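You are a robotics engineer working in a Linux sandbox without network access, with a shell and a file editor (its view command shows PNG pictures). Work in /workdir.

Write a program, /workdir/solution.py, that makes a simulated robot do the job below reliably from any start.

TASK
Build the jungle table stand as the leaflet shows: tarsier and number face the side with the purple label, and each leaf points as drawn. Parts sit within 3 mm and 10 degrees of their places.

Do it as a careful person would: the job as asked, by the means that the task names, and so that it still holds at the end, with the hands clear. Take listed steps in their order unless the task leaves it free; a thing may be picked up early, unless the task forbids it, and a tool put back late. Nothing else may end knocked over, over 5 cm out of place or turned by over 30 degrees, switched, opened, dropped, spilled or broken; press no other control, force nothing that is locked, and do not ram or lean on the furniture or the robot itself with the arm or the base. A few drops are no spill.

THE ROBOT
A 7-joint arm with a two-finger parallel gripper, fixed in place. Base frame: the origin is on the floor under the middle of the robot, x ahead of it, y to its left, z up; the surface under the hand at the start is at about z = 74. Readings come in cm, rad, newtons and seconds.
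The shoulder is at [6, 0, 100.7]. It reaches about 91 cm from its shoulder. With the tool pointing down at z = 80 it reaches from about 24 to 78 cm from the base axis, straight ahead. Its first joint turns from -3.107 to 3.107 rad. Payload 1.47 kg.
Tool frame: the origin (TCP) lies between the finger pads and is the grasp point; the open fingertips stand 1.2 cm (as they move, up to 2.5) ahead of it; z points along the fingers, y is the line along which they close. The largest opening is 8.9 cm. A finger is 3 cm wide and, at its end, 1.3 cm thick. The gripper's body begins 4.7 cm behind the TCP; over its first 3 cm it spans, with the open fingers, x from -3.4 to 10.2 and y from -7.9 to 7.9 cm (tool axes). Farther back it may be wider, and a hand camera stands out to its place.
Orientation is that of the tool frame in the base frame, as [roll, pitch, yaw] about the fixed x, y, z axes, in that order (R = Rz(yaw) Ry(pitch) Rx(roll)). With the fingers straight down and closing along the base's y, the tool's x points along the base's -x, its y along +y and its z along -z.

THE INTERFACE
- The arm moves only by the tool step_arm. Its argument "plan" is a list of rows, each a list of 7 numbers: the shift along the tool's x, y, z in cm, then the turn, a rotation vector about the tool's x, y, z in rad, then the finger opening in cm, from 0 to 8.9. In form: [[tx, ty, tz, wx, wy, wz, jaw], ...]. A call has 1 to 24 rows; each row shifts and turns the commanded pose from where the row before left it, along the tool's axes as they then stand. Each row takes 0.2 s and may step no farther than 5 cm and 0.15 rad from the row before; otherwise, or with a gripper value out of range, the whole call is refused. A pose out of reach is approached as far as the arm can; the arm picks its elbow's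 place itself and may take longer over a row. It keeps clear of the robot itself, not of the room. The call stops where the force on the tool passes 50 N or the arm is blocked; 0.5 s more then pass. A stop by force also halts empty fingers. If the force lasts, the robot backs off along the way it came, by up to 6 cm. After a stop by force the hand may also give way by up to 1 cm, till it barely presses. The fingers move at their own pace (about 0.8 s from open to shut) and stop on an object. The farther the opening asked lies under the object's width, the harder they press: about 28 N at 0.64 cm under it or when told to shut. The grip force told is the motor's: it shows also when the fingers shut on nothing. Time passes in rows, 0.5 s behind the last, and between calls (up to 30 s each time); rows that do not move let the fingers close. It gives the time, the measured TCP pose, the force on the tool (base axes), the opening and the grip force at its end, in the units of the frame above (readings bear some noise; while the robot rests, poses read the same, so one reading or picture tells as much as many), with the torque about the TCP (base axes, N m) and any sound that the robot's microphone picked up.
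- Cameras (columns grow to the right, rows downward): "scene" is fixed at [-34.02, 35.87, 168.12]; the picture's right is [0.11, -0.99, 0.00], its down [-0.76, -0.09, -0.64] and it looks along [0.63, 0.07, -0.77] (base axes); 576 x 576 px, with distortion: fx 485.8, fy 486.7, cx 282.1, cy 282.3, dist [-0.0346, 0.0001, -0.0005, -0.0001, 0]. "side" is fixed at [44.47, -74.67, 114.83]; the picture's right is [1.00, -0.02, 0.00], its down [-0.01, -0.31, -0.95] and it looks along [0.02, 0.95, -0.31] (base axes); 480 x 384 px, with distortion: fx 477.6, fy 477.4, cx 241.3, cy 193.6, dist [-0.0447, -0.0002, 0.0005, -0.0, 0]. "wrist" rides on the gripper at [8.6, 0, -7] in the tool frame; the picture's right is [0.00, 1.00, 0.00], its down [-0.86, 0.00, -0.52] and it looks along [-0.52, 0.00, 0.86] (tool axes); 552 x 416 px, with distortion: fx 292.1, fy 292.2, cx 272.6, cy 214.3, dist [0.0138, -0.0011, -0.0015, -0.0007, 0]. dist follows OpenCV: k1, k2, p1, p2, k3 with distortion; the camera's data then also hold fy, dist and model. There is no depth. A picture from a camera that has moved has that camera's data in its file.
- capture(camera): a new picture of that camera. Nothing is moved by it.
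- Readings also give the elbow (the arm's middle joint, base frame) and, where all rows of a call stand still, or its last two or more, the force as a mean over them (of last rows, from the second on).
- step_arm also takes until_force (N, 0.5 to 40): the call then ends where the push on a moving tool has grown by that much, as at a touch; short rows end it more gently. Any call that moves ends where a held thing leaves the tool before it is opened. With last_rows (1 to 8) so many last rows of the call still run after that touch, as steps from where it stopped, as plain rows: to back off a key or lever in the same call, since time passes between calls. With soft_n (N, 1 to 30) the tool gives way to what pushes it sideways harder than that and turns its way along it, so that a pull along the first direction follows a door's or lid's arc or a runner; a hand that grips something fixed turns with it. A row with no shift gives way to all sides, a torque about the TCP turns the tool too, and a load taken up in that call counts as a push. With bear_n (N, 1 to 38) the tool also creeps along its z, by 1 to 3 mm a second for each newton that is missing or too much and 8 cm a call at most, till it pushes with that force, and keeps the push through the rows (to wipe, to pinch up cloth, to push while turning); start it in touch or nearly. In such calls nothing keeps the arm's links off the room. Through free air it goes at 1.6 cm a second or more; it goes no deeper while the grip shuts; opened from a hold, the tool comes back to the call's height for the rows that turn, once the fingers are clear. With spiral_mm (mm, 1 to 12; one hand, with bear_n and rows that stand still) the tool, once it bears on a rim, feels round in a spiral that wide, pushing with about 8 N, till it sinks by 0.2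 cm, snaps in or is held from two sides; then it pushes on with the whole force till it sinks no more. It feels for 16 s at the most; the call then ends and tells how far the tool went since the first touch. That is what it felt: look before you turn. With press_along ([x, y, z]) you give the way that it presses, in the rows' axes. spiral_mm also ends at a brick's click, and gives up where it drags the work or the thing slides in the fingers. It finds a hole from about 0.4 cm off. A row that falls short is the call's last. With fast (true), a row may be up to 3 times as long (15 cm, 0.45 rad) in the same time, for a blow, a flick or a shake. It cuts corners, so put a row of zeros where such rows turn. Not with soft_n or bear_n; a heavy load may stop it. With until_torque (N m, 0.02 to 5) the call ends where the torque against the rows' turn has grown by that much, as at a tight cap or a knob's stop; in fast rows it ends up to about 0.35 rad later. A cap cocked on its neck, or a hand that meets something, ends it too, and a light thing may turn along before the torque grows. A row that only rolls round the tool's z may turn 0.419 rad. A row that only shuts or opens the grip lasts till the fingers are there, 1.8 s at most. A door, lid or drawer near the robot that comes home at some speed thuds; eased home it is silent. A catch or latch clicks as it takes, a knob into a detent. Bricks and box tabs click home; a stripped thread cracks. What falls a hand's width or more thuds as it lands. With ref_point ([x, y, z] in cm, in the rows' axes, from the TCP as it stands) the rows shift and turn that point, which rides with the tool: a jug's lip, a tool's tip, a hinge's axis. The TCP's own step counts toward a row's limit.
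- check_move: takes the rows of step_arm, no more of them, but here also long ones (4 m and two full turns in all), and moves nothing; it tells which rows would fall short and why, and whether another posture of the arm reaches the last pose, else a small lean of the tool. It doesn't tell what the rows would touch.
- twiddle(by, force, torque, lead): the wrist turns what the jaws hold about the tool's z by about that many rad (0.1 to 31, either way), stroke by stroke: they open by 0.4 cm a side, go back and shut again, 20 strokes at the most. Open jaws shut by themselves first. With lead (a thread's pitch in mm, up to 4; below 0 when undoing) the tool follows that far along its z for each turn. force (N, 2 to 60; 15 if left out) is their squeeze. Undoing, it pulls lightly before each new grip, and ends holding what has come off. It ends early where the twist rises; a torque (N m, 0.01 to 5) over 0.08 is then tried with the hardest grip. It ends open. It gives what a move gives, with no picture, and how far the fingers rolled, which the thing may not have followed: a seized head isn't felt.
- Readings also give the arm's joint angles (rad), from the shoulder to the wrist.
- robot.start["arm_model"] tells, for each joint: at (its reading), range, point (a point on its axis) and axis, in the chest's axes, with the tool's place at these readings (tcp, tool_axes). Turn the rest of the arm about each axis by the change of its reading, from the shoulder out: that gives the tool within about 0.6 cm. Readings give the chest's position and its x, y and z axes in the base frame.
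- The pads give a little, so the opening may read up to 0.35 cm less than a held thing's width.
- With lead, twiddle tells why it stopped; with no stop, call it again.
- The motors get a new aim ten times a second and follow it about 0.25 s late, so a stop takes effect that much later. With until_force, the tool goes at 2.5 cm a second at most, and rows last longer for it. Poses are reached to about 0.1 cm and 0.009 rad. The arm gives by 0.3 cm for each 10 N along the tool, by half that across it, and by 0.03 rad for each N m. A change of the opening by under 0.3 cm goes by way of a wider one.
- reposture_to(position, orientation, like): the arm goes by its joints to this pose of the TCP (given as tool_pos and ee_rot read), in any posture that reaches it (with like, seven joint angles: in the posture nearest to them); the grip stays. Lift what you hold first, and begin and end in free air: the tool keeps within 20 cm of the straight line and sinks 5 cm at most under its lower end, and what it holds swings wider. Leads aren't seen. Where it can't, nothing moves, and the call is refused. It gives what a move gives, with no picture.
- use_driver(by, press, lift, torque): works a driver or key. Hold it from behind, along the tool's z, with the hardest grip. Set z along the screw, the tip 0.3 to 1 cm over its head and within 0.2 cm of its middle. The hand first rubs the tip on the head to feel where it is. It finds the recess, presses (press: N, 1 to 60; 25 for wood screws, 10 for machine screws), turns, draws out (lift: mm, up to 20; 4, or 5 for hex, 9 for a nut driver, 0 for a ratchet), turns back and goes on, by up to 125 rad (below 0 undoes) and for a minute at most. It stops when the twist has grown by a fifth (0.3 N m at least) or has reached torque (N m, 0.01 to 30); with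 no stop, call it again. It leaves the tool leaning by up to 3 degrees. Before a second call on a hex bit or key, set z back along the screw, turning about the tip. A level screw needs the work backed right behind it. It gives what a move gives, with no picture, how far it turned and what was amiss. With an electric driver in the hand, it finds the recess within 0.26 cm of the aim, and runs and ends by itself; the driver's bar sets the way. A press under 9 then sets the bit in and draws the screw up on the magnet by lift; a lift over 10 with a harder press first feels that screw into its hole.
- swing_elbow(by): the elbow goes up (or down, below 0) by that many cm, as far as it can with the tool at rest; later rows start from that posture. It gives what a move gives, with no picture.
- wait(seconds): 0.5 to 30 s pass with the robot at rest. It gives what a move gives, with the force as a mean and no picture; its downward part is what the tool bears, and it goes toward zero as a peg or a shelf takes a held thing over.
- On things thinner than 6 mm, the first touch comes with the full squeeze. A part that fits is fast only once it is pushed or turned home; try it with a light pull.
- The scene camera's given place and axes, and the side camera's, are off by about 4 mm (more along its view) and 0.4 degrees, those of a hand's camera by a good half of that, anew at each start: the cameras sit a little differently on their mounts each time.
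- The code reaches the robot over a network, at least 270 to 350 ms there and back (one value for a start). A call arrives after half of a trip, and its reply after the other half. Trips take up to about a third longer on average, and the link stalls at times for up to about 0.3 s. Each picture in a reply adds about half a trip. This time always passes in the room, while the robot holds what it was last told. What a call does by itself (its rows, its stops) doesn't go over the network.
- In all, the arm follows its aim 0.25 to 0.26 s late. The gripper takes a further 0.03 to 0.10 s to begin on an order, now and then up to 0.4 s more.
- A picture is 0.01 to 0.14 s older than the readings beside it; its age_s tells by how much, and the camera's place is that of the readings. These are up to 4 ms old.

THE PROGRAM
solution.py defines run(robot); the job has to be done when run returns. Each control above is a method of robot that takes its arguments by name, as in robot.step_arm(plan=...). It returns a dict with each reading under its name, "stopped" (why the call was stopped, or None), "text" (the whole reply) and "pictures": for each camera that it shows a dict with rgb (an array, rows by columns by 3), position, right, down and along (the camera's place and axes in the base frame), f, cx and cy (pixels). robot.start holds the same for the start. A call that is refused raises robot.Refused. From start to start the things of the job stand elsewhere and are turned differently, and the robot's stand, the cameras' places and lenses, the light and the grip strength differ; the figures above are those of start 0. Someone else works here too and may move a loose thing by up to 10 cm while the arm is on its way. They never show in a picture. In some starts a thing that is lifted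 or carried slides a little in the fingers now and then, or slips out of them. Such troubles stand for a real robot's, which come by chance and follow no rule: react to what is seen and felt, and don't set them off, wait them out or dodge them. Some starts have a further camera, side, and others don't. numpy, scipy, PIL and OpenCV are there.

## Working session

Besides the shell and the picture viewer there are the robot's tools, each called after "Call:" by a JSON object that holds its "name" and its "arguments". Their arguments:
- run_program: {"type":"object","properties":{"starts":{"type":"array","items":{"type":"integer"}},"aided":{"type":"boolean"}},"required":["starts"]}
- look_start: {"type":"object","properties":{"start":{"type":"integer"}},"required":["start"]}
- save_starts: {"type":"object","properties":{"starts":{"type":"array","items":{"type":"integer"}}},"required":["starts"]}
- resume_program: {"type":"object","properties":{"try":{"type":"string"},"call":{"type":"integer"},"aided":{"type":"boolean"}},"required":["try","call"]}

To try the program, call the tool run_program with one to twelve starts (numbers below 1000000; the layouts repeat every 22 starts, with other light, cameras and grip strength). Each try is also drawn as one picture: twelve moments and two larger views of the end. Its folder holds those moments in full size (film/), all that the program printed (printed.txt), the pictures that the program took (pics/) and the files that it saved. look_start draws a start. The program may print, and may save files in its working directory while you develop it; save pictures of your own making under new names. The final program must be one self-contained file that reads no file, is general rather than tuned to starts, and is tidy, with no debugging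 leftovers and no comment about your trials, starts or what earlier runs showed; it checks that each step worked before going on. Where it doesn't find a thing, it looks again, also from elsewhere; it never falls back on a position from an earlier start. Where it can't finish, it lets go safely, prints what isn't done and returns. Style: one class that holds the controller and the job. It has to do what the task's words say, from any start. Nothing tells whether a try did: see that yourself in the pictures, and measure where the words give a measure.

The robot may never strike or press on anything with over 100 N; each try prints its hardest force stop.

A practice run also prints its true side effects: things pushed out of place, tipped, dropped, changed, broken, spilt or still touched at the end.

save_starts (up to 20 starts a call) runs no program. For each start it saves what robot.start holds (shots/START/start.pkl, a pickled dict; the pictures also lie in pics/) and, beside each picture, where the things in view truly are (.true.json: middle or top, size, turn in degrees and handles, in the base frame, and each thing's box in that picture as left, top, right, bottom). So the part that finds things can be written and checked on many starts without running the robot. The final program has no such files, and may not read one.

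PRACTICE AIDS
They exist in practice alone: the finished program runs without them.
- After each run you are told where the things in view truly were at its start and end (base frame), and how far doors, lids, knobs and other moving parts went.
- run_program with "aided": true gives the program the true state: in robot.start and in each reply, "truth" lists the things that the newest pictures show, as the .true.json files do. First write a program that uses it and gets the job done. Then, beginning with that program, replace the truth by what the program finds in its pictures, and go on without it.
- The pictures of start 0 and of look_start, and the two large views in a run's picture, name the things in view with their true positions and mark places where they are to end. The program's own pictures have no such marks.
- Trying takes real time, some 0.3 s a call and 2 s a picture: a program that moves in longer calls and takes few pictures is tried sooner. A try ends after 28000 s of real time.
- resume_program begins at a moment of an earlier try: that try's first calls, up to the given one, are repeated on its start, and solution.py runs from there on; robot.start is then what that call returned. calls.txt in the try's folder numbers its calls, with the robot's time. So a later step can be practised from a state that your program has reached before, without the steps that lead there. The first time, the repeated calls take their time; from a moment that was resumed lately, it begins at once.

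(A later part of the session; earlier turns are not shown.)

```bash
cd /workdir && cat src/b_vis.py && cat src/d_plan.py
```

```text
# ---------------------------------------------------------------- pictures

#COLOURS
NAMES = list(COLOURS)
TINT = np.array([COLOURS[name][:2] for name in NAMES])
SPREAD = np.array([COLOURS[name][2:4] for name in NAMES])
HAND = len(NAMES)
OPPONENTS = np.array([[1.0, -1.0, 0.0], [0.5, 0.5, -1.0], [0.17, 0.17, 0.17]], np.float32).T


def tint(rgb):
    """Red against green and yellow against blue, whatever the brightness."""
    return rgb @ OPPONENTS[:, :2] / (rgb.sum(-1, keepdims=True) + 10)


def unlikeness(tints, colour):
    """By how many spreads the tints differ from a colour, along it and across it."""
    way = unit(TINT[colour])
    off = tints - TINT[colour]
    along = off[..., 0] * way[..., 0] + off[..., 1] * way[..., 1]
    across = off[..., 1] * way[..., 0] - off[..., 0] * way[..., 1]
    return np.hypot(along / SPREAD[colour, 0], across / SPREAD[colour, 1])


def camera_pose(picture):
    axes = np.array([picture['right'], picture['down'], picture['along']], float).T
    return shift(*picture['position']) @ turn(*Rotation.from_matrix(axes).as_rotvec())


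def make_view(picture, pose, white):
    return Record(rgb=picture['rgb'].astype(np.float32) / np.float32(white), pose=pose, hand=[], likeness=None,
                  focal=np.array([picture['f'], picture.get('fy', picture['f'])], float),
                  centre=np.array([picture['cx'], picture['cy']], float),
                  lens=np.array(picture.get('dist', np.zeros(5)), float))


def project(view, points):
    """Pixels and depths of points."""
    local = (points - view.pose[:3, 3]) @ view.pose[:3, :3]
    depth = local[..., 2]
    x, y = np.moveaxis(local[..., :2] / np.maximum(depth, 0.5)[..., None], -1, 0).clip(-3, 3)
    k1, k2, p1, p2, k3 = view.lens
    r = np.minimum(x * x + y * y, 3)
    bulge = 1 + r * (k1 + r * (k2 + r * k3))
    bent = np.stack([x * bulge + 2 * p1 * x * y + p2 * (r + 2 * x * x),
                     y * bulge + 2 * p2 * x * y + p1 * (r + 2 * y * y)], -1)
    return bent * view.focal + view.centre, depth


def sight_lines(view, pixels):
    bent = (np.asarray(pixels, float).reshape(-1, 1, 2) - view.centre) / view.focal
    flat = cv2.undistortPoints(bent, np.eye(3), view.lens).reshape(-1, 2)
    return unit(np.c_[flat, np.ones(len(flat))] @ view.pose[:3, :3].T)


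def on_level(view, pixels, z):
    lines = sight_lines(view, pixels)
    return view.pose[:3, 3] + lines * ((z - view.pose[2, 3]) / np.minimum(lines[:, 2:], -1e-3))


def in_frame(view, pixels, margin):
    size = np.array(view.rgb.shape[1::-1])
    return ((pixels >= margin) & (pixels <= size - 1 - margin)).all(-1)


def pick_pixels(image, pixels):
    pixels = pixels.astype(np.float32)
    return cv2.remap(image, pixels[..., 0], pixels[..., 1], cv2.INTER_LINEAR, borderMode=cv2.BORDER_REPLICATE)


# ---------------------------------------------------------------- fitting a shape to its edges

def first_hits(eye, lines, things):
    """For each sight line the depth, colour, normal, thing and piece that it meets first."""
    count = len(lines)
    hit = Record(depth=np.full(count, np.inf), colour=np.full(count, -1), normal=np.zeros((count, 3)),
                 thing=np.full(count, -1), piece=np.full(count, -1))
    for t, (shape, pose) in enumerate(things):
        start, ways = carry(inverse(pose), eye), lines @ pose[:3, :3]

        def passing(ball):
            to = ball.middle - start
            return np.flatnonzero(to @ to - (ways @ to) ** 2 < ball.radius ** 2)

        for p, piece in enumerate(shape.pieces if len(passing(shape)) else []):
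            near = passing(piece)
            slope = ways[near] @ piece.planes[:, :3].T + 1e-12
            reach = -(piece.planes[:, :3] @ start + piece.planes[:, 3]) / slope
            entry = np.where(slope < 0, reach, -np.inf)
            face = entry.argmax(1)
            depth = entry[np.arange(len(near)), face]
            met = (depth > 0) & (depth < np.where(slope > 0, reach, np.inf).min(1)) & (depth < hit.depth[near])
            rows = near[met]
            hit.depth[rows], hit.thing[rows], hit.piece[rows] = depth[met], t, p
            hit.colour[rows] = NAMES.index(piece.colour) if piece.colour in COLOURS else HAND
            hit.normal[rows] = piece.planes[face[met], :3] @ pose[:3, :3].T
    return hit


def outline(shape, pose, view, others=()):
    """The edge points of a shape that a view should show, with the colours on both sides."""
    eye = view.pose[:3, 3]
    sight = unit(shape.point - carry(inverse(pose), eye))
    one, two = (sight * shape.one).sum(1), (sight * shape.two).sum(1)
    rim = one * two < 0
    crease = (one < -0.15) & (two < -0.15) & ((shape.one * shape.two).sum(1) < 0.6)
    index = np.flatnonzero(rim | crease)
    out = unit(np.cross(sight[index], shape.along[index]))
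    out *= np.where((out * (shape.one + shape.two)[index]).sum(1) < 0, -1, 1)[:, None]
    point, out = carry(pose, shape.point[index]), out @ pose[:3, :3].T
    count = len(index)
    lines = unit(np.vstack([point - 0.04 * out, point + 0.1 * out]) - eye)
    hit = first_hits(eye, lines, [(shape, pose), *others, *view.hand])
    inner, outer = slice(0, count), slice(count, None)
    behind = hit.depth[outer] - np.linalg.norm(point - eye, axis=1)
    bent = (hit.normal[inner] * hit.normal[outer]).sum(1) < 0.7
    marked = (hit.colour[inner] != hit.colour[outer]) | (behind > 0.6) | bent
    pixel, depth = project(view, point)
    keep = ((hit.thing[inner] == 0) & (hit.piece[inner] == shape.piece[index]) & marked & (behind > -0.45)
            & (hit.colour[outer] != HAND) & in_frame(view, pixel, 5) & (depth > 3))
    span = shape.length[index] * np.linalg.norm(np.cross(sight[index], shape.along[index]), axis=1)
    return Record(index=index[keep], local=shape.point[index[keep]], out=(out @ pose[:3, :3])[keep],
                  inner=hit.colour[inner][keep], outer=hit.colour[outer][keep],
                  weight=np.minimum(span * view.focal[0] / depth.clip(3) / 4, 1)[keep])


def find_edges(line, pose, view, reach):
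    """How many pixels outside each outline point its edge lies, and how clearly it shows."""
    point = carry(pose, line.local)
    pixel, depth = project(view, point)
    local = (point - view.pose[:3, 3]) @ view.pose[:3, :3]
    out = line.out @ pose[:3, :3].T
    pull = out * (view.focal[0] / depth.clip(1))[:, None]
    normal = unit((out @ view.pose[:3, :2]))
    stretch = np.linalg.norm(np.c_[normal, -(normal * local[:, :2]).sum(1) / depth.clip(1)], axis=1)
    offsets = np.arange(-reach - 2.5, reach + 2.51, 0.5)
    across = normal[:, ::-1] * [1, -1]
    profile = sum(pick_pixels(view.rgb, (pixel + side * across)[:, None] + offsets[:, None] * normal[:, None])
                  for side in (-1, 0, 1)) / 3
    inside = (profile[:, :-10] + profile[:, 1:-9] + profile[:, 2:-8]) / 3
    outside = (profile[:, 10:] + profile[:, 9:-1] + profile[:, 8:-2]) / 3
    slope = np.linalg.norm((profile[:, 2:] - profile[:, :-2]) @ OPPONENTS, axis=2)
    slope = (slope[:, :-2] + 2 * slope[:, 1:-1] + slope[:, 2:]) / 4
    before, here, after = slope[:, 2:-4], slope[:, 3:-3], slope[:, 4:-2]
    first, second = tint(inside), tint(outside)
    contrast = (np.linalg.norm(first - second, axis=2) / 0.12
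                + np.abs(np.log((inside.sum(2) + 10) / (outside.sum(2) + 10))) / 0.9)
    own = 1 / (1 + (unlikeness(first, line.inner[:, None]) / 3.5) ** 4)
    known = (line.outer >= 0)[:, None]
    other = np.where(known, 1 / (1 + (unlikeness(second, line.outer.clip(0)[:, None]) / 3.5) ** 4),
                     1 - 0.6 / (1 + (unlikeness(second, line.inner[:, None]) / 2.5) ** 4))
    clear = np.tanh(contrast) * own * (0.3 + 0.7 * other) * ((here >= before) & (here > after))
    best = (clear * np.exp(-0.5 * (offsets[5:-5] / (0.8 * reach)) ** 2)).argmax(1)
    rows = np.arange(len(best))
    before, here, after = before[rows, best], here[rows, best], after[rows, best]
    fine = ((before - after) / np.minimum(before - 2 * here + after, -1e-6) / 4).clip(-0.3, 0.3)
    return Record(point=point, pull=pull * stretch[:, None], off=offsets[5:-5][best] + fine,
                  clear=clear[rows, best], weight=line.weight)


def motion_rows(edges, about):
    """How the edge points move in the picture for a small shift and turn about a point."""
    return np.c_[edges.pull, np.cross(edges.point - about, edges.pull)]


def trust(edges, rest, reach):
    return edges.weight * edges.clear / (1 + (rest / (0.3 * reach)) ** 2) / 0.7 ** 2


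def fit(shape, pose, views, give, others=(), reaches=(6, 4, 3, 2, 2), anchor=None):
    """Moves a pose till the shape's outline lies on the edges in all views.

    give holds how far it may well be from the anchor: three shifts and three turns, in base axes.
    """
    anchor = pose if anchor is None else anchor
    stiff = 1 / np.square(give)
    for count, reach in enumerate(reaches):
        if count % 2 == 0:
            lines = [(outline(shape, pose, view, others), view) for view in views]
        found = [find_edges(line, pose, view, reach) for line, view in lines if len(line.index)]
        if not found:
            return Record(pose=pose, match=0.0, seen=0.0, doubt=np.array(give, float))
        edges = Record(**{key: np.concatenate([vars(e)[key] for e in found]) for key in vars(found[0])})
        about = pose[:3, 3]
        rows = motion_rows(edges, about)
        drift = np.r_[about - anchor[:3, 3], rotation_of(pose @ inverse(anchor))]
        step = np.zeros(6)
        for scale in (2 * reach, reach, reach):
            weight = trust(edges, edges.off - rows @ step, scale)
            normal = rows.T * weight @ rows + np.diag(stiff)
            step = np.linalg.solve(normal, rows.T @ (weight * edges.off) - stiff * drift)
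        pose = nudge(pose, step, about)
    close = edges.clear / (1 + ((edges.off - rows @ step) / 0.9) ** 4)
    return Record(pose=pose, match=close @ edges.weight / edges.weight.sum(), seen=edges.weight.sum(),
                  doubt=np.sqrt(np.diag(np.linalg.inv(normal))))


def fit_mount(shape, pose, views):
    """How the camera really sits on the hand, from views of one level thing from many sides."""
    stiff = 1 / np.square([3, 3, 1, 0.3, 0.3, 0.4, 0.005, 0.005, 0.005])
    given = [view.pose for view in views]
    mount = np.zeros(6)
    for reach in (18, 16, 14, 12, 10, 8, 8, 6, 6, 5, 4, 4, 3, 3, 2, 2):
        normal, pull = np.diag(stiff), -stiff * np.r_[0, 0, 0, mount]
        for view in views:
            line = outline(shape, pose, view)
            if len(line.index):
                edges = find_edges(line, pose, view, reach)
                own = -motion_rows(edges, view.pose[:3, 3]).reshape(-1, 3) @ view.pose[:3, :3]
                rows = np.c_[motion_rows(edges, pose[:3, 3])[:, [0, 1, 5]], own.reshape(-1, 6)]
                weight = trust(edges, edges.off, 1.5 * reach)
                normal, pull = normal + rows.T * weight @ rows, pull + rows.T @ (weight * edges.off)
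        step = np.linalg.solve(normal, pull)
        pose, mount = shift(*step[:2]) @ pose @ turn(z=step[2]), mount + step[3:]
        for view, place in zip(views, given):
            view.pose = place @ shift(*mount[:3]) @ turn(*mount[3:])
    return shift(*mount[:3]) @ turn(*mount[3:]), pose
# ---------------------------------------------------------------- room for the hand and the arm

SHOULDER = np.array([6.0, 0.0, 100.7])
UPPER_ARM, FOREARM, STRETCH = 29.8, 35.1, 64.6
WIDE = 8.9
FINGERS_DOWN = turn(x=np.pi)
CAMERA = shift(8.6, 0, -7) @ turn(y=-0.5435) @ turn(z=np.pi / 2)


def fingertip(gap):
    """How far the fingers reach beyond the tool's origin."""
    return np.sqrt(5.5 ** 2 - (gap / 2 - 0.85) ** 2) - 3


@lru_cache(None)
def hand_boxes(gap):
    """The hand as boxes in the tool frame, each by two far corners. The first six are the fingers."""
    tip, y = fingertip(gap), gap / 2
    finger = np.array([[[-1.55, y, tip - 2.5], [1.55, y + 1.35, tip]],
                       [[-1.55, y, tip - 4.6], [1.55, y + 2.0, tip - 2.5]],
                       [[-1.9, y - 0.3, -10], [1.9, y + 3.5, tip - 4.6]]])
    return np.vstack([finger, np.sort(finger * [1, -1, 1], axis=1),
                      [[[-3.5, -3.9, -15], [3.5, 3.9, -4.7]], [[6.3, -2.7, -11.5], [11.5, 2.7, -5.2]],
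                       [[3.0, -2.0, -15], [9.0, 2.0, -9]], [[-4.8, -4.8, -30], [4.8, 4.8, -13]]]])


@lru_cache(None)
def gripping_boxes(width):
    """The same for a grip, with all the room that the fingers sweep as they close and open."""
    both = np.concatenate([hand_boxes(opening(width)), hand_boxes(width)], 1)
    return np.stack([both.min(1), both.max(1)], 1)


@lru_cache(None)
def finger_shape(gap):
    return build([('hand', box(*corners.T.ravel())) for corners in hand_boxes(gap)[:6]])


def lowest(tools, boxes):
    """How low each box of the hand comes at these tool poses."""
    slopes = tools[..., None, None, 2, :3]
    return (boxes * slopes).min(-2).sum(-1) + tools[..., None, 2, 3]


def bearing(point):
    return np.arctan2(point[1] - SHOULDER[1], point[0] - SHOULDER[0])


def to_polar(pose):
    """A tool pose as bearing, distance, height, two leans and its roll from the bearing."""
    way = bearing(pose[:3, 3])
    local = turn(z=-way) @ pose
    lean = unit(np.cross(-UP, local[:3, 2])) * np.arccos(np.clip(-local[2, 2], -1, 1))
    roll = heading(turn(*-lean) @ local @ FINGERS_DOWN)
    return np.array([way, np.linalg.norm((pose[:3, 3] - SHOULDER)[:2]), pose[2, 3], *lean[:2], roll])


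def from_polar(way, distance, height, lean_x, lean_y, roll):
    return (shift(*SHOULDER[:2], height) @ turn(z=way) @ shift(distance)
            @ turn(lean_x, lean_y) @ turn(z=roll) @ FINGERS_DOWN)


def arm_for(tools):
    """Where elbow and wrist are, from the shoulder, with the elbow up; and whether the arm can stand so."""
    def dot(a, b):
        return (a * b).sum(-1, keepdims=True)

    side, axis, place = tools[..., :3, 0], tools[..., :3, 2], tools[..., :3, 3] - SHOULDER
    back = place - 24.7 * axis
    sideways = unit(np.cross(UP, back))
    out = level = unit(np.cross(axis, sideways))
    for _ in range(2):
        wrist = back - 7.6 * out
        span = np.sqrt(dot(wrist, wrist))
        ahead = ((UPPER_ARM ** 2 - FOREARM ** 2 + span ** 2) / (2 * span)).clip(-UPPER_ARM, UPPER_ARM)
        elbow = unit(wrist) * ahead + unit(np.cross(wrist, sideways)) * np.sqrt(UPPER_ARM ** 2 - ahead ** 2)
        across = unit(wrist - elbow) - axis * dot(unit(wrist - elbow), axis)
        out = unit(across + level * (0.4 - dot(across, level)).clip(0))
    roll = np.arccos(np.minimum(dot(side, out), dot(side, level)).clip(-1, 1))[..., 0]
    nearest = np.min([np.linalg.norm(point[..., :2], axis=-1) for point in (place - 3 * side, place + 11 * side, back)], 0)
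    span = span[..., 0]
    return Record(elbow=elbow, wrist=wrist, back=back, span=span, roll=roll,
                  can=(span > 19) & (span < STRETCH) & (roll < 2.8) & (nearest > 15))


def joints_for(pose):
    """Roughly the joint angles, with the elbow up, for a tool that leans straight outward."""
    arm = arm_for(pose)
    way, _, _, _, lean, roll = to_polar(pose)
    links = carry(turn(z=-way), [arm.elbow, arm.wrist - arm.elbow])
    upper, fore = np.arctan2(links[:, 0], links[:, 2])
    return np.array([way, upper - 0.177, 0, fore - upper + 0.4, 0, np.pi - fore - 0.223 + lean, -roll])


def within_reach(poses):
    """The poses, drawn in toward the shoulder where the arm would not reach them."""
    poses = np.array(poses)
    out, up = np.split(arm_for(poses).wrist, [2], axis=-1)
    excess = np.linalg.norm(out, axis=-1, keepdims=True) - np.sqrt(((STRETCH + 0.1) ** 2 - up ** 2).clip(0))
    poses[..., :2, 3] -= unit(out) * excess.clip(0)
    return poses


def arc(start, goal, pace):
    """Poses on an arc round the shoulder, along which the wrist never rolls through its stop."""
    here = to_polar(start)
    change = to_polar(goal) - here
    length = np.linalg.norm([change[0] * (here[1] + max(change[1], 0)), change[1], change[2]])
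    angle = abs(change[0] + change[5]) + np.linalg.norm(change[3:5]) + abs(change[0]) / 2
    count = int(max(length / pace, angle / 0.14)) + 1
    return within_reach([from_polar(*here + change * k / count) for k in range(count + 1)])


def rows_for(start, poses, jaw, pace):
    """Rows of step_arm that lead through the poses in straight lines."""
    rows = []
    for goal in poses:
        change = np.r_[(goal - start)[:3, 3], rotation_of(goal @ inverse(start))]
        count = int(max(np.linalg.norm(change[:3]) / pace, np.linalg.norm(change[3:]) / 0.145)) + 1
        for _ in range(count):
            end = nudge(start, change / count, start[:3, 3])
            step = inverse(start) @ end
            rows.append(Record(numbers=np.r_[step[:3, 3], rotation_of(step), jaw].tolist(), end=end))
            start = end
    return rows


def clearance(tools, boxes, cloud):
    """How near the hand or the forearm comes to any of the points, at any of the tool poses."""
    arm, least = arm_for(tools), 4.0
    for tool, elbow, wrist, back in zip(tools, arm.elbow, arm.wrist, arm.back):
        x, y, z = local = tool[:3, :3].T @ (cloud - tool[:3, 3]).T
        local = local[:, (np.abs(x - 1) < 15) & (np.abs(y) < 12) & (np.abs(z + 10) < 24)]
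        outside = np.maximum(boxes[:, 0, :, None] - local, local - boxes[:, 1, :, None]).clip(0)
        least = min(least, np.sqrt((outside ** 2).sum(1).min(initial=16)))
        high = cloud[cloud[:, 2] > SHOULDER[2] + min(wrist[2], back[2]) - 11] - SHOULDER
        for start, end in ((elbow, wrist), (wrist, back)):
            share = ((high - start) @ (end - start) / np.sum((end - start) ** 2)).clip(0, 1)
            least = min(least, np.linalg.norm(high - start - np.outer(share, end - start), axis=1).min(initial=20) - 7.5)
        if least <= 0:
            break
    return least


def headroom(tool, boxes, cloud):
    """The least clearance on the way straight up from a pose."""
    return clearance(within_reach([raised(tool, lift) for lift in (0, 2, 4.5, 8, 13)]), boxes, cloud)


def lookouts(point, near, floor):
    """Tool poses that have the point in the middle of the picture, with their costs and directions of view."""
    poses, costs = [], []
    for lean, roll, back in product(np.radians([0, 20, 40, 55, 70]), np.radians(range(-150, 151, 30)), (0, 3, 6, 10, 15, 21)):
        turned = turn(z=bearing(point)) @ turn(y=-lean) @ turn(z=roll) @ FINGERS_DOWN
        poses.append(shift(*point - carry(turned @ CAMERA, UP * (near + back))) @ turned)
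        costs.append(lean + 0.12 * back + 0.12 * abs(roll))
    poses, costs = np.array(poses), np.array(costs)
    arm, sights = arm_for(poses), (poses @ CAMERA)[:, :3, 2]
    can = arm.can & (arm.span < STRETCH - 1.5) & (lowest(poses, hand_boxes(WIDE)).min(1) > floor)
    return poses[can], (costs + 4 * (sights[:, 2] + 0.88).clip(0) + 2 * (-sights[:, 2] - 0.88).clip(0))[can], sights[can]


# ---------------------------------------------------------------- grips

def hold(height, width, depth, axes, cost=0.0, span=0.0, y=0.0):
    """A place to grip: its height on the part's axis, its width, how far past it the tips should go,
    the headings of the closing line in degrees, and how far it spreads to both sides."""
    return Record(place=shift(0, y, height), width=width, depth=depth, axes=np.radians(axes), cost=cost, span=span)


# The places where the fingers square a part up as they close.
SQUARE, FACES, SIDES = range(0, 360, 90), (90, 270), (0, 180)
HOLDS = {
    'plinth': [hold(3.0, 0.95, 0.6, SQUARE, y=1.2)],
    'cane': [hold(6.5, 1.0, 1.15, SQUARE)],
    'stump': [hold(3.15, 1.0, 0.65, SQUARE)],
    'body': [hold(4.95, 1.0, 0.65, SQUARE)],
    'head': [hold(4.55, 0.6, 0.42, FACES, 0, 1.3), hold(2.2, 5.7, 1.0, SIDES, 3)],
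    'ear': [hold(1.5, 1.25, 0.7, FACES)],
    'flower': [hold(2.1, 2.8, 0.9, range(30, 360, 60))],
    'leaf': [hold(0.65, 2.7, 0.5, FACES), hold(0.65, 2.7, 0.5, (70, 110, 250, 290), 1)],
    'sign': [hold(5.6, 0.8, 1.0, FACES), hold(5.3, 4.8, 0.8, SIDES, 3)],
    'crown': [hold(5.0, 3.7, 1.2, range(45, 360, 90))],
}


def grip_set(rows):
    """Grips as arrays, from rows of (the tool's pose on the part, width, cost)."""
    poses, widths, costs = (np.array(column) for column in zip(*rows))
    return Record(pose=poses, width=widths, cost=costs, boxes=np.array([gripping_boxes(w) for w in widths.round(2)]))


def opening(width):
    return round(min(width + 1.2, WIDE), 1)


@lru_cache(None)
def fine_rows(kind):
    """The grips on a standing part's holds in which the fingers touch it nowhere else."""
    rows = []
    for place in HOLDS[kind]:
        for axis, pitch in product(place.axes, np.radians(range(-70, 71, 10))):
            frame = place.place @ turn(z=axis + np.pi / 2) @ FINGERS_DOWN @ turn(y=pitch)
            x, y, z = carry(inverse(frame), skin_of(kind)).T
            for aside in (0.0,) if place.span else (0.0, -0.55, 0.55, -1.1, 1.1):
                in_the_way = (np.abs(y) > place.width / 2 + 0.08) & (np.abs(x - aside) < 1.7)
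                deepest = min(place.depth, z[in_the_way].min(initial=9) - 0.12, z.min() + 6.5)
                for depth in np.arange(deepest, 0.2 + place.span * abs(np.sin(pitch)), -0.25):
                    cost = place.cost + 0.6 * abs(aside) + 2 * (1 - depth / place.depth) + 1.5 * abs(pitch)
                    rows.append((frame @ shift(aside, 0, depth - fingertip(place.width)), place.width, cost))
    return rows


def rough_rows(part):
    """Grips on a part, however it lies, between two of its places that face each other on a level line."""
    skin, middle = carry(part.pose, skin_of(part.kind)), middle_of(part)
    lead = part.pose[:2, 2 if tilt_of(part.pose) > 0.7 else 0]
    pace, rows = shape_of(part.kind).radius / 6, []
    for way in np.arctan2(lead[1], lead[0]) + np.radians(range(0, 180, 15)):
        level = shift(*middle) @ turn(z=way) @ FINGERS_DOWN
        x, y, z = carry(inverse(level), skin).T
        across = np.where(np.hypot(x - x[:, None], z - z[:, None]) < 0.4, np.abs(y - y[:, None]), 0)
        thick, opposite = across.max(1), across.argmax(1)
        for pitch in np.radians(range(-70, 71, 10)):
            frame = level @ turn(y=pitch)
            x, y, z = carry(inverse(frame), skin).T
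            aside, tip = (grid.reshape(-1, 1) for grid in np.meshgrid(
                np.arange(x.min() - 1, x.max() + 1, pace), np.arange(z.min() + 0.5, z.min() + 6.5, min(pace, 0.4))))
            clear = tip * np.cos(pitch) - aside * np.sin(pitch) + 1.55 * abs(np.sin(pitch)) < middle[2] - skin[:, 2].min()
            aside, tip = aside[clear, None], tip[clear, None]
            covered = [(np.abs(x - lift * np.sin(pitch) - aside) < 1.8) & (z + lift * np.cos(pitch) < tip + 0.2)
                       for lift in (0, 1.5, 3, 5)]
            low, high = np.where(covered[0], y, 9).min(1), np.where(covered[0], y, -9).max(1)
            width, centre = high - low, (high + low) / 2
            swept = np.where(np.any(covered, 0), np.abs(y - centre[:, None]), 0).max(1)
            on_pad = np.minimum(1.55 - np.abs(x - aside), tip - z).clip(max=1.2)
            firm = np.minimum(on_pad, on_pad[:, opposite]) / (1 + 0.2 * np.hypot(x, z))
            firm = np.where(thick > width[:, None] - 0.17, firm, -9).max(1)
            good = np.flatnonzero((firm > 0.15) & (width > 0.7) & (width < 7.5) & (swept < width / 2 + 0.3))
            for k, flip in product(good, spins(2)):
                grip = frame @ shift(aside[k, 0], centre[k], tip[k, 0] - fingertip(width[k])) @ flip
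                rows.append((inverse(part.pose) @ grip, width[k], 0.5 + 0.8 / firm[k] + 0.1 * width[k]))
    return rows


def judge(grips, pose, floor, cloud):
    """What each grip costs on a part at this pose: a quick share for all, and a slow one on demand."""
    tools = pose @ grips.pose
    arm, above = arm_for(tools), arm_for(raised(tools, 4))
    low = lowest(tools, grips.boxes) - floor
    tips, rest = low[:, [0, 3]].min(1), low[:, [2, 5, 6, 7, 8, 9]].min(1)
    lean = np.arccos(np.clip(-tools[:, 2, 2], -1, 1))
    can = arm.can & above.can & (tips > 0.1) & (rest > 1.6) & (lean < 1.35)
    cost = (lean ** 2 + 0.8 * (1 - tips).clip(0) + 0.15 * (above.span - 60).clip(0) + 0.1 * arm.roll
            + 1.5 * (arm.roll - 2.4).clip(0))
    near = cloud[np.linalg.norm((cloud - pose[:3, 3])[:, :2], axis=1) < 45]

    @lru_cache(None)
    def crowding(k):
        least = headroom(tools[k], grips.boxes[k], near)
        return 1.5 * max(1.6 - least, 0) ** 2 if least > 0.25 else np.inf

    return Record(pose=pose, cost=np.where(can, cost, np.inf), crowding=crowding)


def snags(grips, pose, clutter):
    """How many of the points would lie under or between the fingers in each grip."""
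    counts = []
    for tool, width in zip(pose @ grips.pose, grips.width):
        x, y, z = carry(inverse(tool), clutter).T
        counts.append(np.sum((np.abs(x) < 1.7) & (np.abs(y) < opening(width) / 2 + 1.5) & (z < fingertip(width) + 0.1)))
    return np.array(counts)


ANYWHERE = Record(pose=None, cost=0, crowding=lambda k: 0)


def best_grip(grips, source, goals, limit=np.inf):
    """The cheapest grip that suits both the place where a part is and one of the places to go to."""
    costs = np.array([grips.cost + source.cost + goal.cost for goal in goals] or [grips.cost + np.inf]).T
    best = None
    for k in np.argsort(costs.min(1))[:4000]:
        if costs[k].min() >= limit:
            break
        for g in np.argsort(costs[k])[:8]:
            cost = costs[k, g] + source.crowding(k)
            if cost < limit and cost + goals[g].crowding(k) < limit:
                limit = cost + goals[g].crowding(k)
                best = Record(pose=grips.pose[k], width=grips.width[k], cost=limit, goal=goals[g].pose)
    return best
```

```bash
cd /workdir && cat src/c_find.py
```

```text
# ---------------------------------------------------------------- finding things

TABLE, TABLE_DEPTH = 74.0, 69.0
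SHELF = 18, 2, 16  # At the table's right end: how far back it begins, how far off it stands and how much higher.
LEAFLET = 43.0, 32.0
CELLS = np.stack(np.meshgrid(np.arange(-30.0, 110), np.arange(-100.0, 110), TABLE, indexing='ij'), -1)[:, :, 0]


def white_of(views):
    """The colour of the light, from the grey table."""
    rgb = np.vstack([view.rgb[::4, ::4].reshape(-1, 3) for view in views])
    rgb = rgb[(rgb.sum(1) > 200) & (rgb.max(1) < 245)]
    tints, centre = tint(rgb), np.array([0.02, 0.06])
    for width in (0.06, 0.04, 0.025, 0.015):
        near = np.linalg.norm(tints - centre, axis=1) < width
        centre = np.median(tints[near], 0)
    return np.median(rgb[near] / rgb[near].mean(1, keepdims=True), 0)


def find_leaflet(views):
    """Points on the face of the leaning leaflet, and the cells of the table behind it, from its print."""
    sift = cv2.SIFT_create(contrastThreshold=0.03)
    marks = []
    for view in views:
        grey = view.rgb.mean(2)
        keys, codes = sift.detectAndCompute((grey * 230 / np.percentile(grey, 99)).clip(0, 255).astype(np.uint8), None)
        if len(keys) > 10:
            marks.append((view.pose[:3, 3], sight_lines(view, [key.pt for key in keys]), codes))
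    points = [np.zeros((0, 3))]
    for (eye, lines, codes), (eye2, lines2, codes2) in combinations(marks, 2):
        if 8 < np.linalg.norm(eye2 - eye) < 45:
            pairs = [(a.queryIdx, a.trainIdx) for a, b in cv2.BFMatcher().knnMatch(codes, codes2, k=2)
                     if a.distance < 0.85 * b.distance]
            first, second = np.array(pairs, int).reshape(-1, 2).T
            across = np.cross(lines[first], lines2[second])
            depth = (np.cross(eye2 - eye, lines2[second]) * across).sum(1) / ((across ** 2).sum(1) + 1e-9)
            meet = (np.abs(unit(across) @ (eye2 - eye)) < 0.5) & (depth > 10)
            points.append((eye + lines[first] * depth[:, None])[meet])
    points = np.vstack(points)
    points = points[(points[:, 2] > TABLE + 1.5) & (points[:, 2] < TABLE + 30)]
    if len(points) < 100:
        return None
    best = np.zeros(len(points), bool)
    for trio in points[np.random.default_rng(0).integers(len(points), size=(1500, 3))]:
        normal = unit(np.cross(trio[1] - trio[0], trio[2] - trio[0]))
        if 0.25 < abs(normal[2]) < 0.65:
            best = max(best, np.abs((points - trio[0]) @ normal) < 0.4, key=np.sum)
    if best.sum() < 100:
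        return None
    middle = points[best].mean(0)
    normal = np.linalg.svd(points[best] - middle, full_matrices=False)[2][2]
    back = -normal * np.sign(normal[2])
    along = unit(np.cross(back, UP))
    pose = np.eye(4)
    pose[:3] = np.c_[along, back, np.cross(along, back), middle]
    spots = np.sort((points[best] - middle) @ along)
    spots = max((spots[(spots >= first) & (spots < first + LEAFLET[0])] for first in spots), key=len)
    pose = pose @ shift((spots[0] + spots[-1]) / 2, 0, (TABLE - middle[2]) / pose[2, 2])
    half = max(LEAFLET[0] - 1.5 - (spots[-1] - spots[0]) / 2, LEAFLET[0] / 2)
    x, z = np.meshgrid(np.linspace(-half, half, 30), np.linspace(0, LEAFLET[1], 20))
    x_cell, y_cell, _ = np.moveaxis(carry(inverse(pose), CELLS), -1, 0)
    return Record(skin=carry(pose, np.c_[x.ravel(), np.full(x.size, -0.5), z.ravel()]),
                  shade=(np.abs(x_cell) < half) & (y_cell > 0))


def cell_value(grid, points):
    """What a map of the table holds at points."""
    x, y = np.moveaxis(np.round(points[..., :2] - CELLS[0, 0, :2]).astype(int), -1, 0)
    return grid[x.clip(0, grid.shape[0] - 1), y.clip(0, grid.shape[1] - 1)]


def map_table(views):
    """Maps of where the table top is and where it is bare, and points on the wall and the shelf beside it."""
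    seen, grey, blue = np.zeros((3, *CELLS.shape[:2]))
    for view in views:
        pixels, depth = project(view, CELLS)
        eye = view.pose[:3, 3]
        free = first_hits(eye, unit(CELLS - eye).reshape(-1, 3), view.hand).thing.reshape(seen.shape) < 0
        shown = free & in_frame(view, pixels, 2) & (depth > 5)
        rgb = pick_pixels(cv2.GaussianBlur(view.rgb, (0, 0), 1.5), pixels)
        tints, lit = tint(rgb), rgb.mean(2) > 35
        seen += shown
        grey += shown * np.where(lit, np.linalg.norm(tints - [0.005, 0.015], axis=2) < 0.045, 0.3)
        blue += shown & lit & (tints[..., 1] < -0.04) & (np.abs(tints[..., 0] + 0.04) < 0.05)
    flat = cv2.morphologyEx(np.uint8(grey + blue > 0.55 * seen), cv2.MORPH_OPEN, np.ones((5, 5), np.uint8))
    _, labels, boxes, _ = cv2.connectedComponentsWithStats(flat)
    flat = labels == 1 + boxes[1:, 4].argmax()
    hull = cv2.convexHull(cv2.findNonZero(np.uint8(flat)))
    corners = cv2.approxPolyDP(hull, 2, True)[:, 0, ::-1] + CELLS[0, 0, :2]
    a, _ = front = max(zip(corners, np.roll(corners, 1, 0)),
                       key=lambda side: np.linalg.norm(side[1] - side[0]) - np.linalg.norm(side[0] + side[1]))
    along = unit(np.subtract(*front))
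    foot = a - along * (along @ a)
    edge = shift(*foot, TABLE) @ turn(z=np.arctan2(foot[1], foot[0]))
    back, left, _ = np.moveaxis(carry(inverse(edge), CELLS), -1, 0)
    end = left[flat & (back < SHELF[0] - 4)].min() - 0.5
    top = (cv2.fillConvexPoly(np.zeros(flat.shape, np.uint8), hull, 1) > 0) & (back < TABLE_DEPTH) & (left > end)
    wall = product([TABLE_DEPTH], range(-75, 76, 3), range(1, 60, 3))
    shelf = [(x, end - SHELF[1] - y, z) for x, y, z in product(range(SHELF[0], 70, 2), range(0, 24, 2), range(0, SHELF[2] + 1, 2))
             if y == 0 or z == SHELF[2]]
    return Record(top=top, bare=top & (grey > 0.55 * seen) & (blue < 0.3 * seen), room=carry(edge, [*wall, *shelf]))


FAMILIES = {('leaf', 'cane', 'sprout'): ('cane', 'leaf', 'crown'), ('red',): ('flower',), ('gold',): ('sign',),
            ('fur', 'bark'): ('stump', 'body', 'head', 'ear')}
BRIGHT = [NAMES.index(name) for family in FAMILIES for name in family]


def likeness(view):
    """For each colour, a picture of how well each pixel has it. The last is for plain background."""
    if view.likeness is None:
        tints = tint(cv2.GaussianBlur(view.rgb, (0, 0), 0.6))
        strength = np.linalg.norm(tints, axis=2)
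        maps = [(strength / np.linalg.norm(TINT[colour]) * 5 - 1.4).clip(name == 'marble', 1)
                / (1 + (unlikeness(tints, colour) / 2.6) ** 4) for colour, name in enumerate(NAMES)]
        view.likeness = np.float32([*maps, 1 - np.max([maps[colour] for colour in BRIGHT], 0)])
    return view.likeness


def stencil(shape, pose, view, others=(), step=1):
    """The colour that a shape should show at each pixel round it, and the rim of background there."""
    corners = project(view, carry(pose, shape.corners))[0]
    low, high = corners.min(0).astype(int) - 4 * step, corners.max(0).astype(int) + 5 * step
    pixels = np.stack(np.meshgrid(np.arange(low[0], high[0], step), np.arange(low[1], high[1], step)), -1)
    hit = first_hits(view.pose[:3, 3], sight_lines(view, pixels), [(shape, pose), *others])
    own = (hit.thing == 0).reshape(pixels.shape[:2])
    grown = [cv2.dilate(np.uint8(own), np.ones((size, size), np.uint8)) > 0 for size in (3, 7)]
    labels = np.where(own, hit.colour.reshape(own.shape), -1)
    labels[grown[1] & ~grown[0] & (hit.thing < 0).reshape(own.shape)] = len(NAMES)
    return pixels, labels


def in_sight(shape, pose, view):
    pixel, depth = project(view, carry(pose, shape.middle))
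    return 6 < depth < 70 and in_frame(view, pixel, 0)


def agreement(shape, pose, views, others=()):
    """How well the views show the shape's colours with background round it (0 to 1), and how much of it."""
    sums = np.full((2, 2), [0, 1e-6])
    area = 0.0
    for view in views:
        if in_sight(shape, pose, view):
            scale = project(view, carry(pose, shape.middle))[1] / view.focal[0]
            step = int(shape.radius / scale / 20) + 1
            pixels, labels = stencil(shape, pose, view, [*others, *view.hand], step)
            shown = (labels >= 0) & in_frame(view, pixels, 0)
            (x, y), labels = pixels[shown].T, labels[shown]
            values = likeness(view)[labels, y, x]
            for row, which in enumerate((labels < len(NAMES), labels == len(NAMES))):
                sums[row] += step ** 2 * np.array([values[which].sum(), which.sum()])
            area = max(area, (labels < len(NAMES)).sum() * (step * scale) ** 2)
    inside, rim = sums[:, 0] / sums[:, 1]
    return Record(inside=inside, score=inside * (0.6 + 0.4 * rim), area=area)


def covered(view, things, but=None):
    """The pixels that show these things or their fringes, but for their pieces of one colour."""
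    mask = np.zeros(view.rgb.shape[:2], np.uint8)
    for shape, pose in things:
        for piece in shape.pieces:
            pixels, depth = project(view, carry(pose, piece.corners))
            if piece.colour != but and depth.min() > 1:
                hull = cv2.convexHull(np.int32(pixels.round()))
                cv2.polylines(cv2.fillConvexPoly(mask, hull, 1), [hull], True, 1, 5)
    return mask > 0


def find_clutter(centre, views, things):
    """Points on low things round a place, such as a tray's pins and rim: where all views show sharp edges."""
    steps = np.arange(-7, 7.1, 0.2)
    points = np.stack(np.meshgrid(centre[0] + steps, centre[1] + steps, TABLE + np.array([0.9, 1.5, 2.1])), -1)
    marked, clean = np.zeros((2, *points.shape[:3]), bool)
    for view in views:
        grey = np.log(cv2.GaussianBlur(view.rgb.mean(2), (0, 0), 0.8) + 12)
        hidden = covered(view, [*things, *view.hand])
        sharp = (np.hypot(*np.gradient(grey - cv2.GaussianBlur(grey, (0, 0), 1.8))) > 0.016) & ~hidden
        pixels, depth = project(view, points)
        x, y = np.moveaxis(np.where(in_frame(view, pixels, 0)[..., None], pixels, 0).round().astype(int), -1, 0)
        near = cv2.distanceTransform(np.uint8(~sharp), cv2.DIST_L2, 3)[y, x] * depth / view.focal[0] < 0.2
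        shown = in_frame(view, pixels, 2) & ~hidden[y, x]
        marked, clean = marked | near & shown, clean | ~near & shown
    solid = np.logical_and.accumulate(marked & ~clean, axis=2)
    return points[cv2.erode(np.uint8(solid), np.ones((3, 3), np.uint8)) > 0]


def blobs(view, colours, table, least, most, known=()):
    """The patches of these colours over the table that no known thing explains."""
    coloured = likeness(view)[[NAMES.index(colour) for colour in colours]].max(0) > 0.45
    mask = np.uint8(coloured & ~covered(view, known, 'marble'))
    y, x = np.nonzero(mask)
    if len(x):
        hidden = first_hits(view.pose[:3, 3], sight_lines(view, np.c_[x, y]), view.hand).thing >= 0
        mask[y, x] = cell_value(table.top, on_level(view, np.c_[x, y], TABLE)) & ~hidden
    mask = cv2.morphologyEx(mask, cv2.MORPH_CLOSE, np.ones((3, 3), np.uint8))
    _, _, boxes, middles = cv2.connectedComponentsWithStats(mask)
    points = on_level(view, middles[1:], TABLE + 2) if len(boxes) > 1 else np.zeros((0, 3))
    scales = np.linalg.norm(points - view.pose[:3, 3], axis=1) / view.focal[0]
    return [Record(pixel=pixel, point=point, scale=scale, span=sizes[2:4].max(), area=sizes[4] * scale ** 2)
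            for pixel, point, scale, sizes in zip(middles[1:], points, scales, boxes[1:])
            if least < sizes[4] * scale ** 2 < most and scale < 0.22]


def try_poses(kind, rests, view, blob, floor):
    """The best places in a patch of colour for a part, resting in each of the given ways."""
    shape = shape_of(kind)
    step = int(shape.radius / blob.scale / 14) + 1
    slack = int(blob.span * 0.45 / step) + 2
    found = []
    for rest in rests:
        middle = carry(rest, shape.middle)
        level = floor + middle[2]
        pose = shift(*on_level(view, blob.pixel, level)[0] - middle) @ rest
        pixels, labels = stencil(shape, pose, view, step=step)
        x, y = (pixels[0, 0, k] + step * np.arange(-slack, labels.shape[1 - k] + slack) for k in (0, 1))
        window = np.ix_(y.clip(0, view.rgb.shape[0] - 1), x.clip(0, view.rgb.shape[1] - 1))
        shown = np.float32(in_frame(view, np.stack(np.meshgrid(x, y), -1), 0))
        sums = {label: cv2.matchTemplate(likeness(view)[label][window] * shown, np.float32(labels == label), cv2.TM_CCORR)
                for label in np.unique(labels[labels >= 0])}
        rim = sums.pop(len(NAMES)) / (labels == len(NAMES)).sum()
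        score = sum(sums.values()) / ((labels >= 0) & (labels < len(NAMES))).sum() * (0.4 + 0.6 * rim)
        best = np.array(np.unravel_index(score.argmax(), score.shape)[::-1])
        place = on_level(view, blob.pixel + (best - slack) * step, level)[0]
        found.append(Record(kind=kind, score=score.max(), pose=shift(*place - middle) @ rest))
    return found


def levelled(pose):
    return shift(*pose[:2, 3], TABLE) @ turn(z=heading(pose))


def find_plinth(views, table):
    """The plinth's pose, from the pattern of its five brass pegs."""
    shape = shape_of('plinth')
    pegs = np.array([piece.middle[:2] for piece in shape.pieces[1:]]) @ [1, 1j]
    guesses = []
    for view in views:
        spots = [blob.pixel for blob in blobs(view, ('brass', 'gold'), table, 0.1, 3.5)]
        spots = on_level(view, spots, TABLE + 3.1)[:, :2] @ [1, 1j] if spots else []
        for (a, b), (i, j) in product(permutations(spots, 2), combinations(range(5), 2)):
            if abs(abs(b - a) - abs(pegs[j] - pegs[i])) < 0.5 and abs(b - a) > 7:
                spin = np.exp(1j * np.angle((b - a) / (pegs[j] - pegs[i])))
                origin = (a + b - spin * (pegs[i] + pegs[j])) / 2
                gaps = np.abs((origin + spin * pegs)[:, None] - spots).min(1)
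                guesses.append((np.exp(-(gaps / 0.7) ** 2).sum(),
                                shift(origin.real, origin.imag, TABLE) @ turn(z=np.angle(spin))))
    tried = []
    for votes, pose in sorted(guesses, key=lambda guess: -guess[0]):
        if votes > 2.3 and len(tried) < 5 and all(np.abs(pose - other.start).max() > 0.8 for other in tried):
            near = [view for view in views if in_sight(shape, pose, view)]
            result = fit(shape, pose, near, [0.5, 0.5, 0.3, 0.005, 0.005, 0.05])
            tried.append(Record(start=pose, pose=result.pose,
                                score=result.match * agreement(shape_of('pegs'), result.pose, near).score))
    best = max(tried, key=lambda guess: guess.score, default=None)
    return levelled(best.pose) if best and best.score > 0.08 else None


def find_shifted(shape, pose, views):
    """The pose, up to a hand's width from the given one, at which the views show a shape's coloured pieces."""
    pieces = [piece for piece in shape.pieces if piece.colour != 'marble']
    colours = [NAMES.index(piece.colour) for piece in pieces]
    steps = np.arange(-12, 12.1, 0.4)
    poses = np.array([shift(x, y) for x, y in product(steps, steps)])[:, None] @ pose
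    poses = (poses @ np.array([turn(z=angle) for angle in np.arange(-0.5, 0.51, 0.1)])).reshape(-1, 4, 4)
    points = np.einsum('nij,kj->nki', poses[:, :3], [[*piece.middle, 1] for piece in pieces])
    score = 0
    for view in views:
        pixels = project(view, points)[0]
        x, y = np.moveaxis(np.where(in_frame(view, pixels, 0)[..., None], pixels, 0).round().astype(int), -1, 0)
        score += likeness(view)[colours, y, x].sum(1)
    return poses[score.argmax()]


def refine(kind, pose, views, others=()):
    """Fits a loose part to the views, and scores it by its colours and its edges."""
    shape = shape_of(kind)
    near = [view for view in views if in_sight(shape, pose, view)]
    lean = 0.2 if kind == 'leaf' or tilt_of(pose) > 0.05 else 0.03
    result = fit(shape, pose, near, [0.7, 0.7, 0.3, lean, lean, 0.3], others, reaches=(8, 6, 4, 3, 2, 2))
    seen = agreement(shape, result.pose, near, others)
    return Record(kind=kind, pose=result.pose, area=seen.area,
                  score=seen.score * min(1, 0.2 + 1.3 * result.match) * min(1, seen.area / 1.5))


def red_share(pose, views, others):
    """How much more red the views show where an ear has its red face than where it would have it, turned round."""
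    shares = []
    for guess in (pose, pose @ turn(z=np.pi)):
        values = [np.zeros(0)]
        for view in views:
            if in_sight(shape_of('ear'), guess, view):
                pixels, labels = stencil(shape_of('ear'), guess, view, [*others, *view.hand])
                x, y = pixels[(labels == NAMES.index('red')) & in_frame(view, pixels, 0)].T
                values.append(2 * likeness(view)[NAMES.index('red'), y, x] - 1)
        values = np.concatenate(values)
        shares.append(values.sum() / (len(values) + 150))
    return shares[0] - shares[1]


def middle_of(thing):
    return carry(thing.pose, shape_of(thing.kind).middle)


def apart(one, two):
    return np.linalg.norm((middle_of(one) - middle_of(two))[:2])


def solids_of(things):
    return [(shape_of(thing.kind), thing.pose) for thing in things]


def find_parts(views, table, kinds, known, lying, near=None):
    """What may be parts of these kinds beside the known things: the best first, and no two in one place."""
    sure, unsure = [], []
    for view, (colours, family) in product(views, FAMILIES.items()):
        for blob in blobs(view, colours, table, 0.9, 60, solids_of(known + sure)) if set(family) & set(kinds) else []:
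            spot = on_level(view, blob.pixel, TABLE + 3.5)[0]
            if near is not None and np.linalg.norm((spot - near)[:2]) > 13:
                continue
            on_plinth = any(thing.kind == 'plinth' and (np.abs(carry(inverse(thing.pose), spot)[:2]) < [11, 5.5]).all()
                            for thing in known)
            floors = [TABLE + 0.25, TABLE + 2.2] if lying and on_plinth else [TABLE + 0.25]
            guesses = [guess for kind, floor in product(family, floors)
                       if kind in kinds and blob.area > 0.22 * shape_of(kind).radius ** 2
                       for guess in try_poses(kind, rests_of(kind, lying), view, blob, floor) if guess.score > 0.35]
            guesses = sorted(guesses, key=lambda guess: -guess.score)[:8 if lying else 3]
            tried = [refine(guess.kind, guess.pose, views, solids_of(known + sure)) for guess in guesses]
            if tried:
                best = max(tried, key=lambda guess: guess.score)
                (sure if best.score > 0.62 else unsure).append(best)
    found = []
    for guess in sorted(sure + unsure, key=lambda guess: -guess.score):
        if (guess.score > 0.3 and cell_value(table.top, middle_of(guess))
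                and all(apart(guess, other) > 2 for other in known + found if other.kind != 'plinth')):
            found.append(guess)
    return found
```

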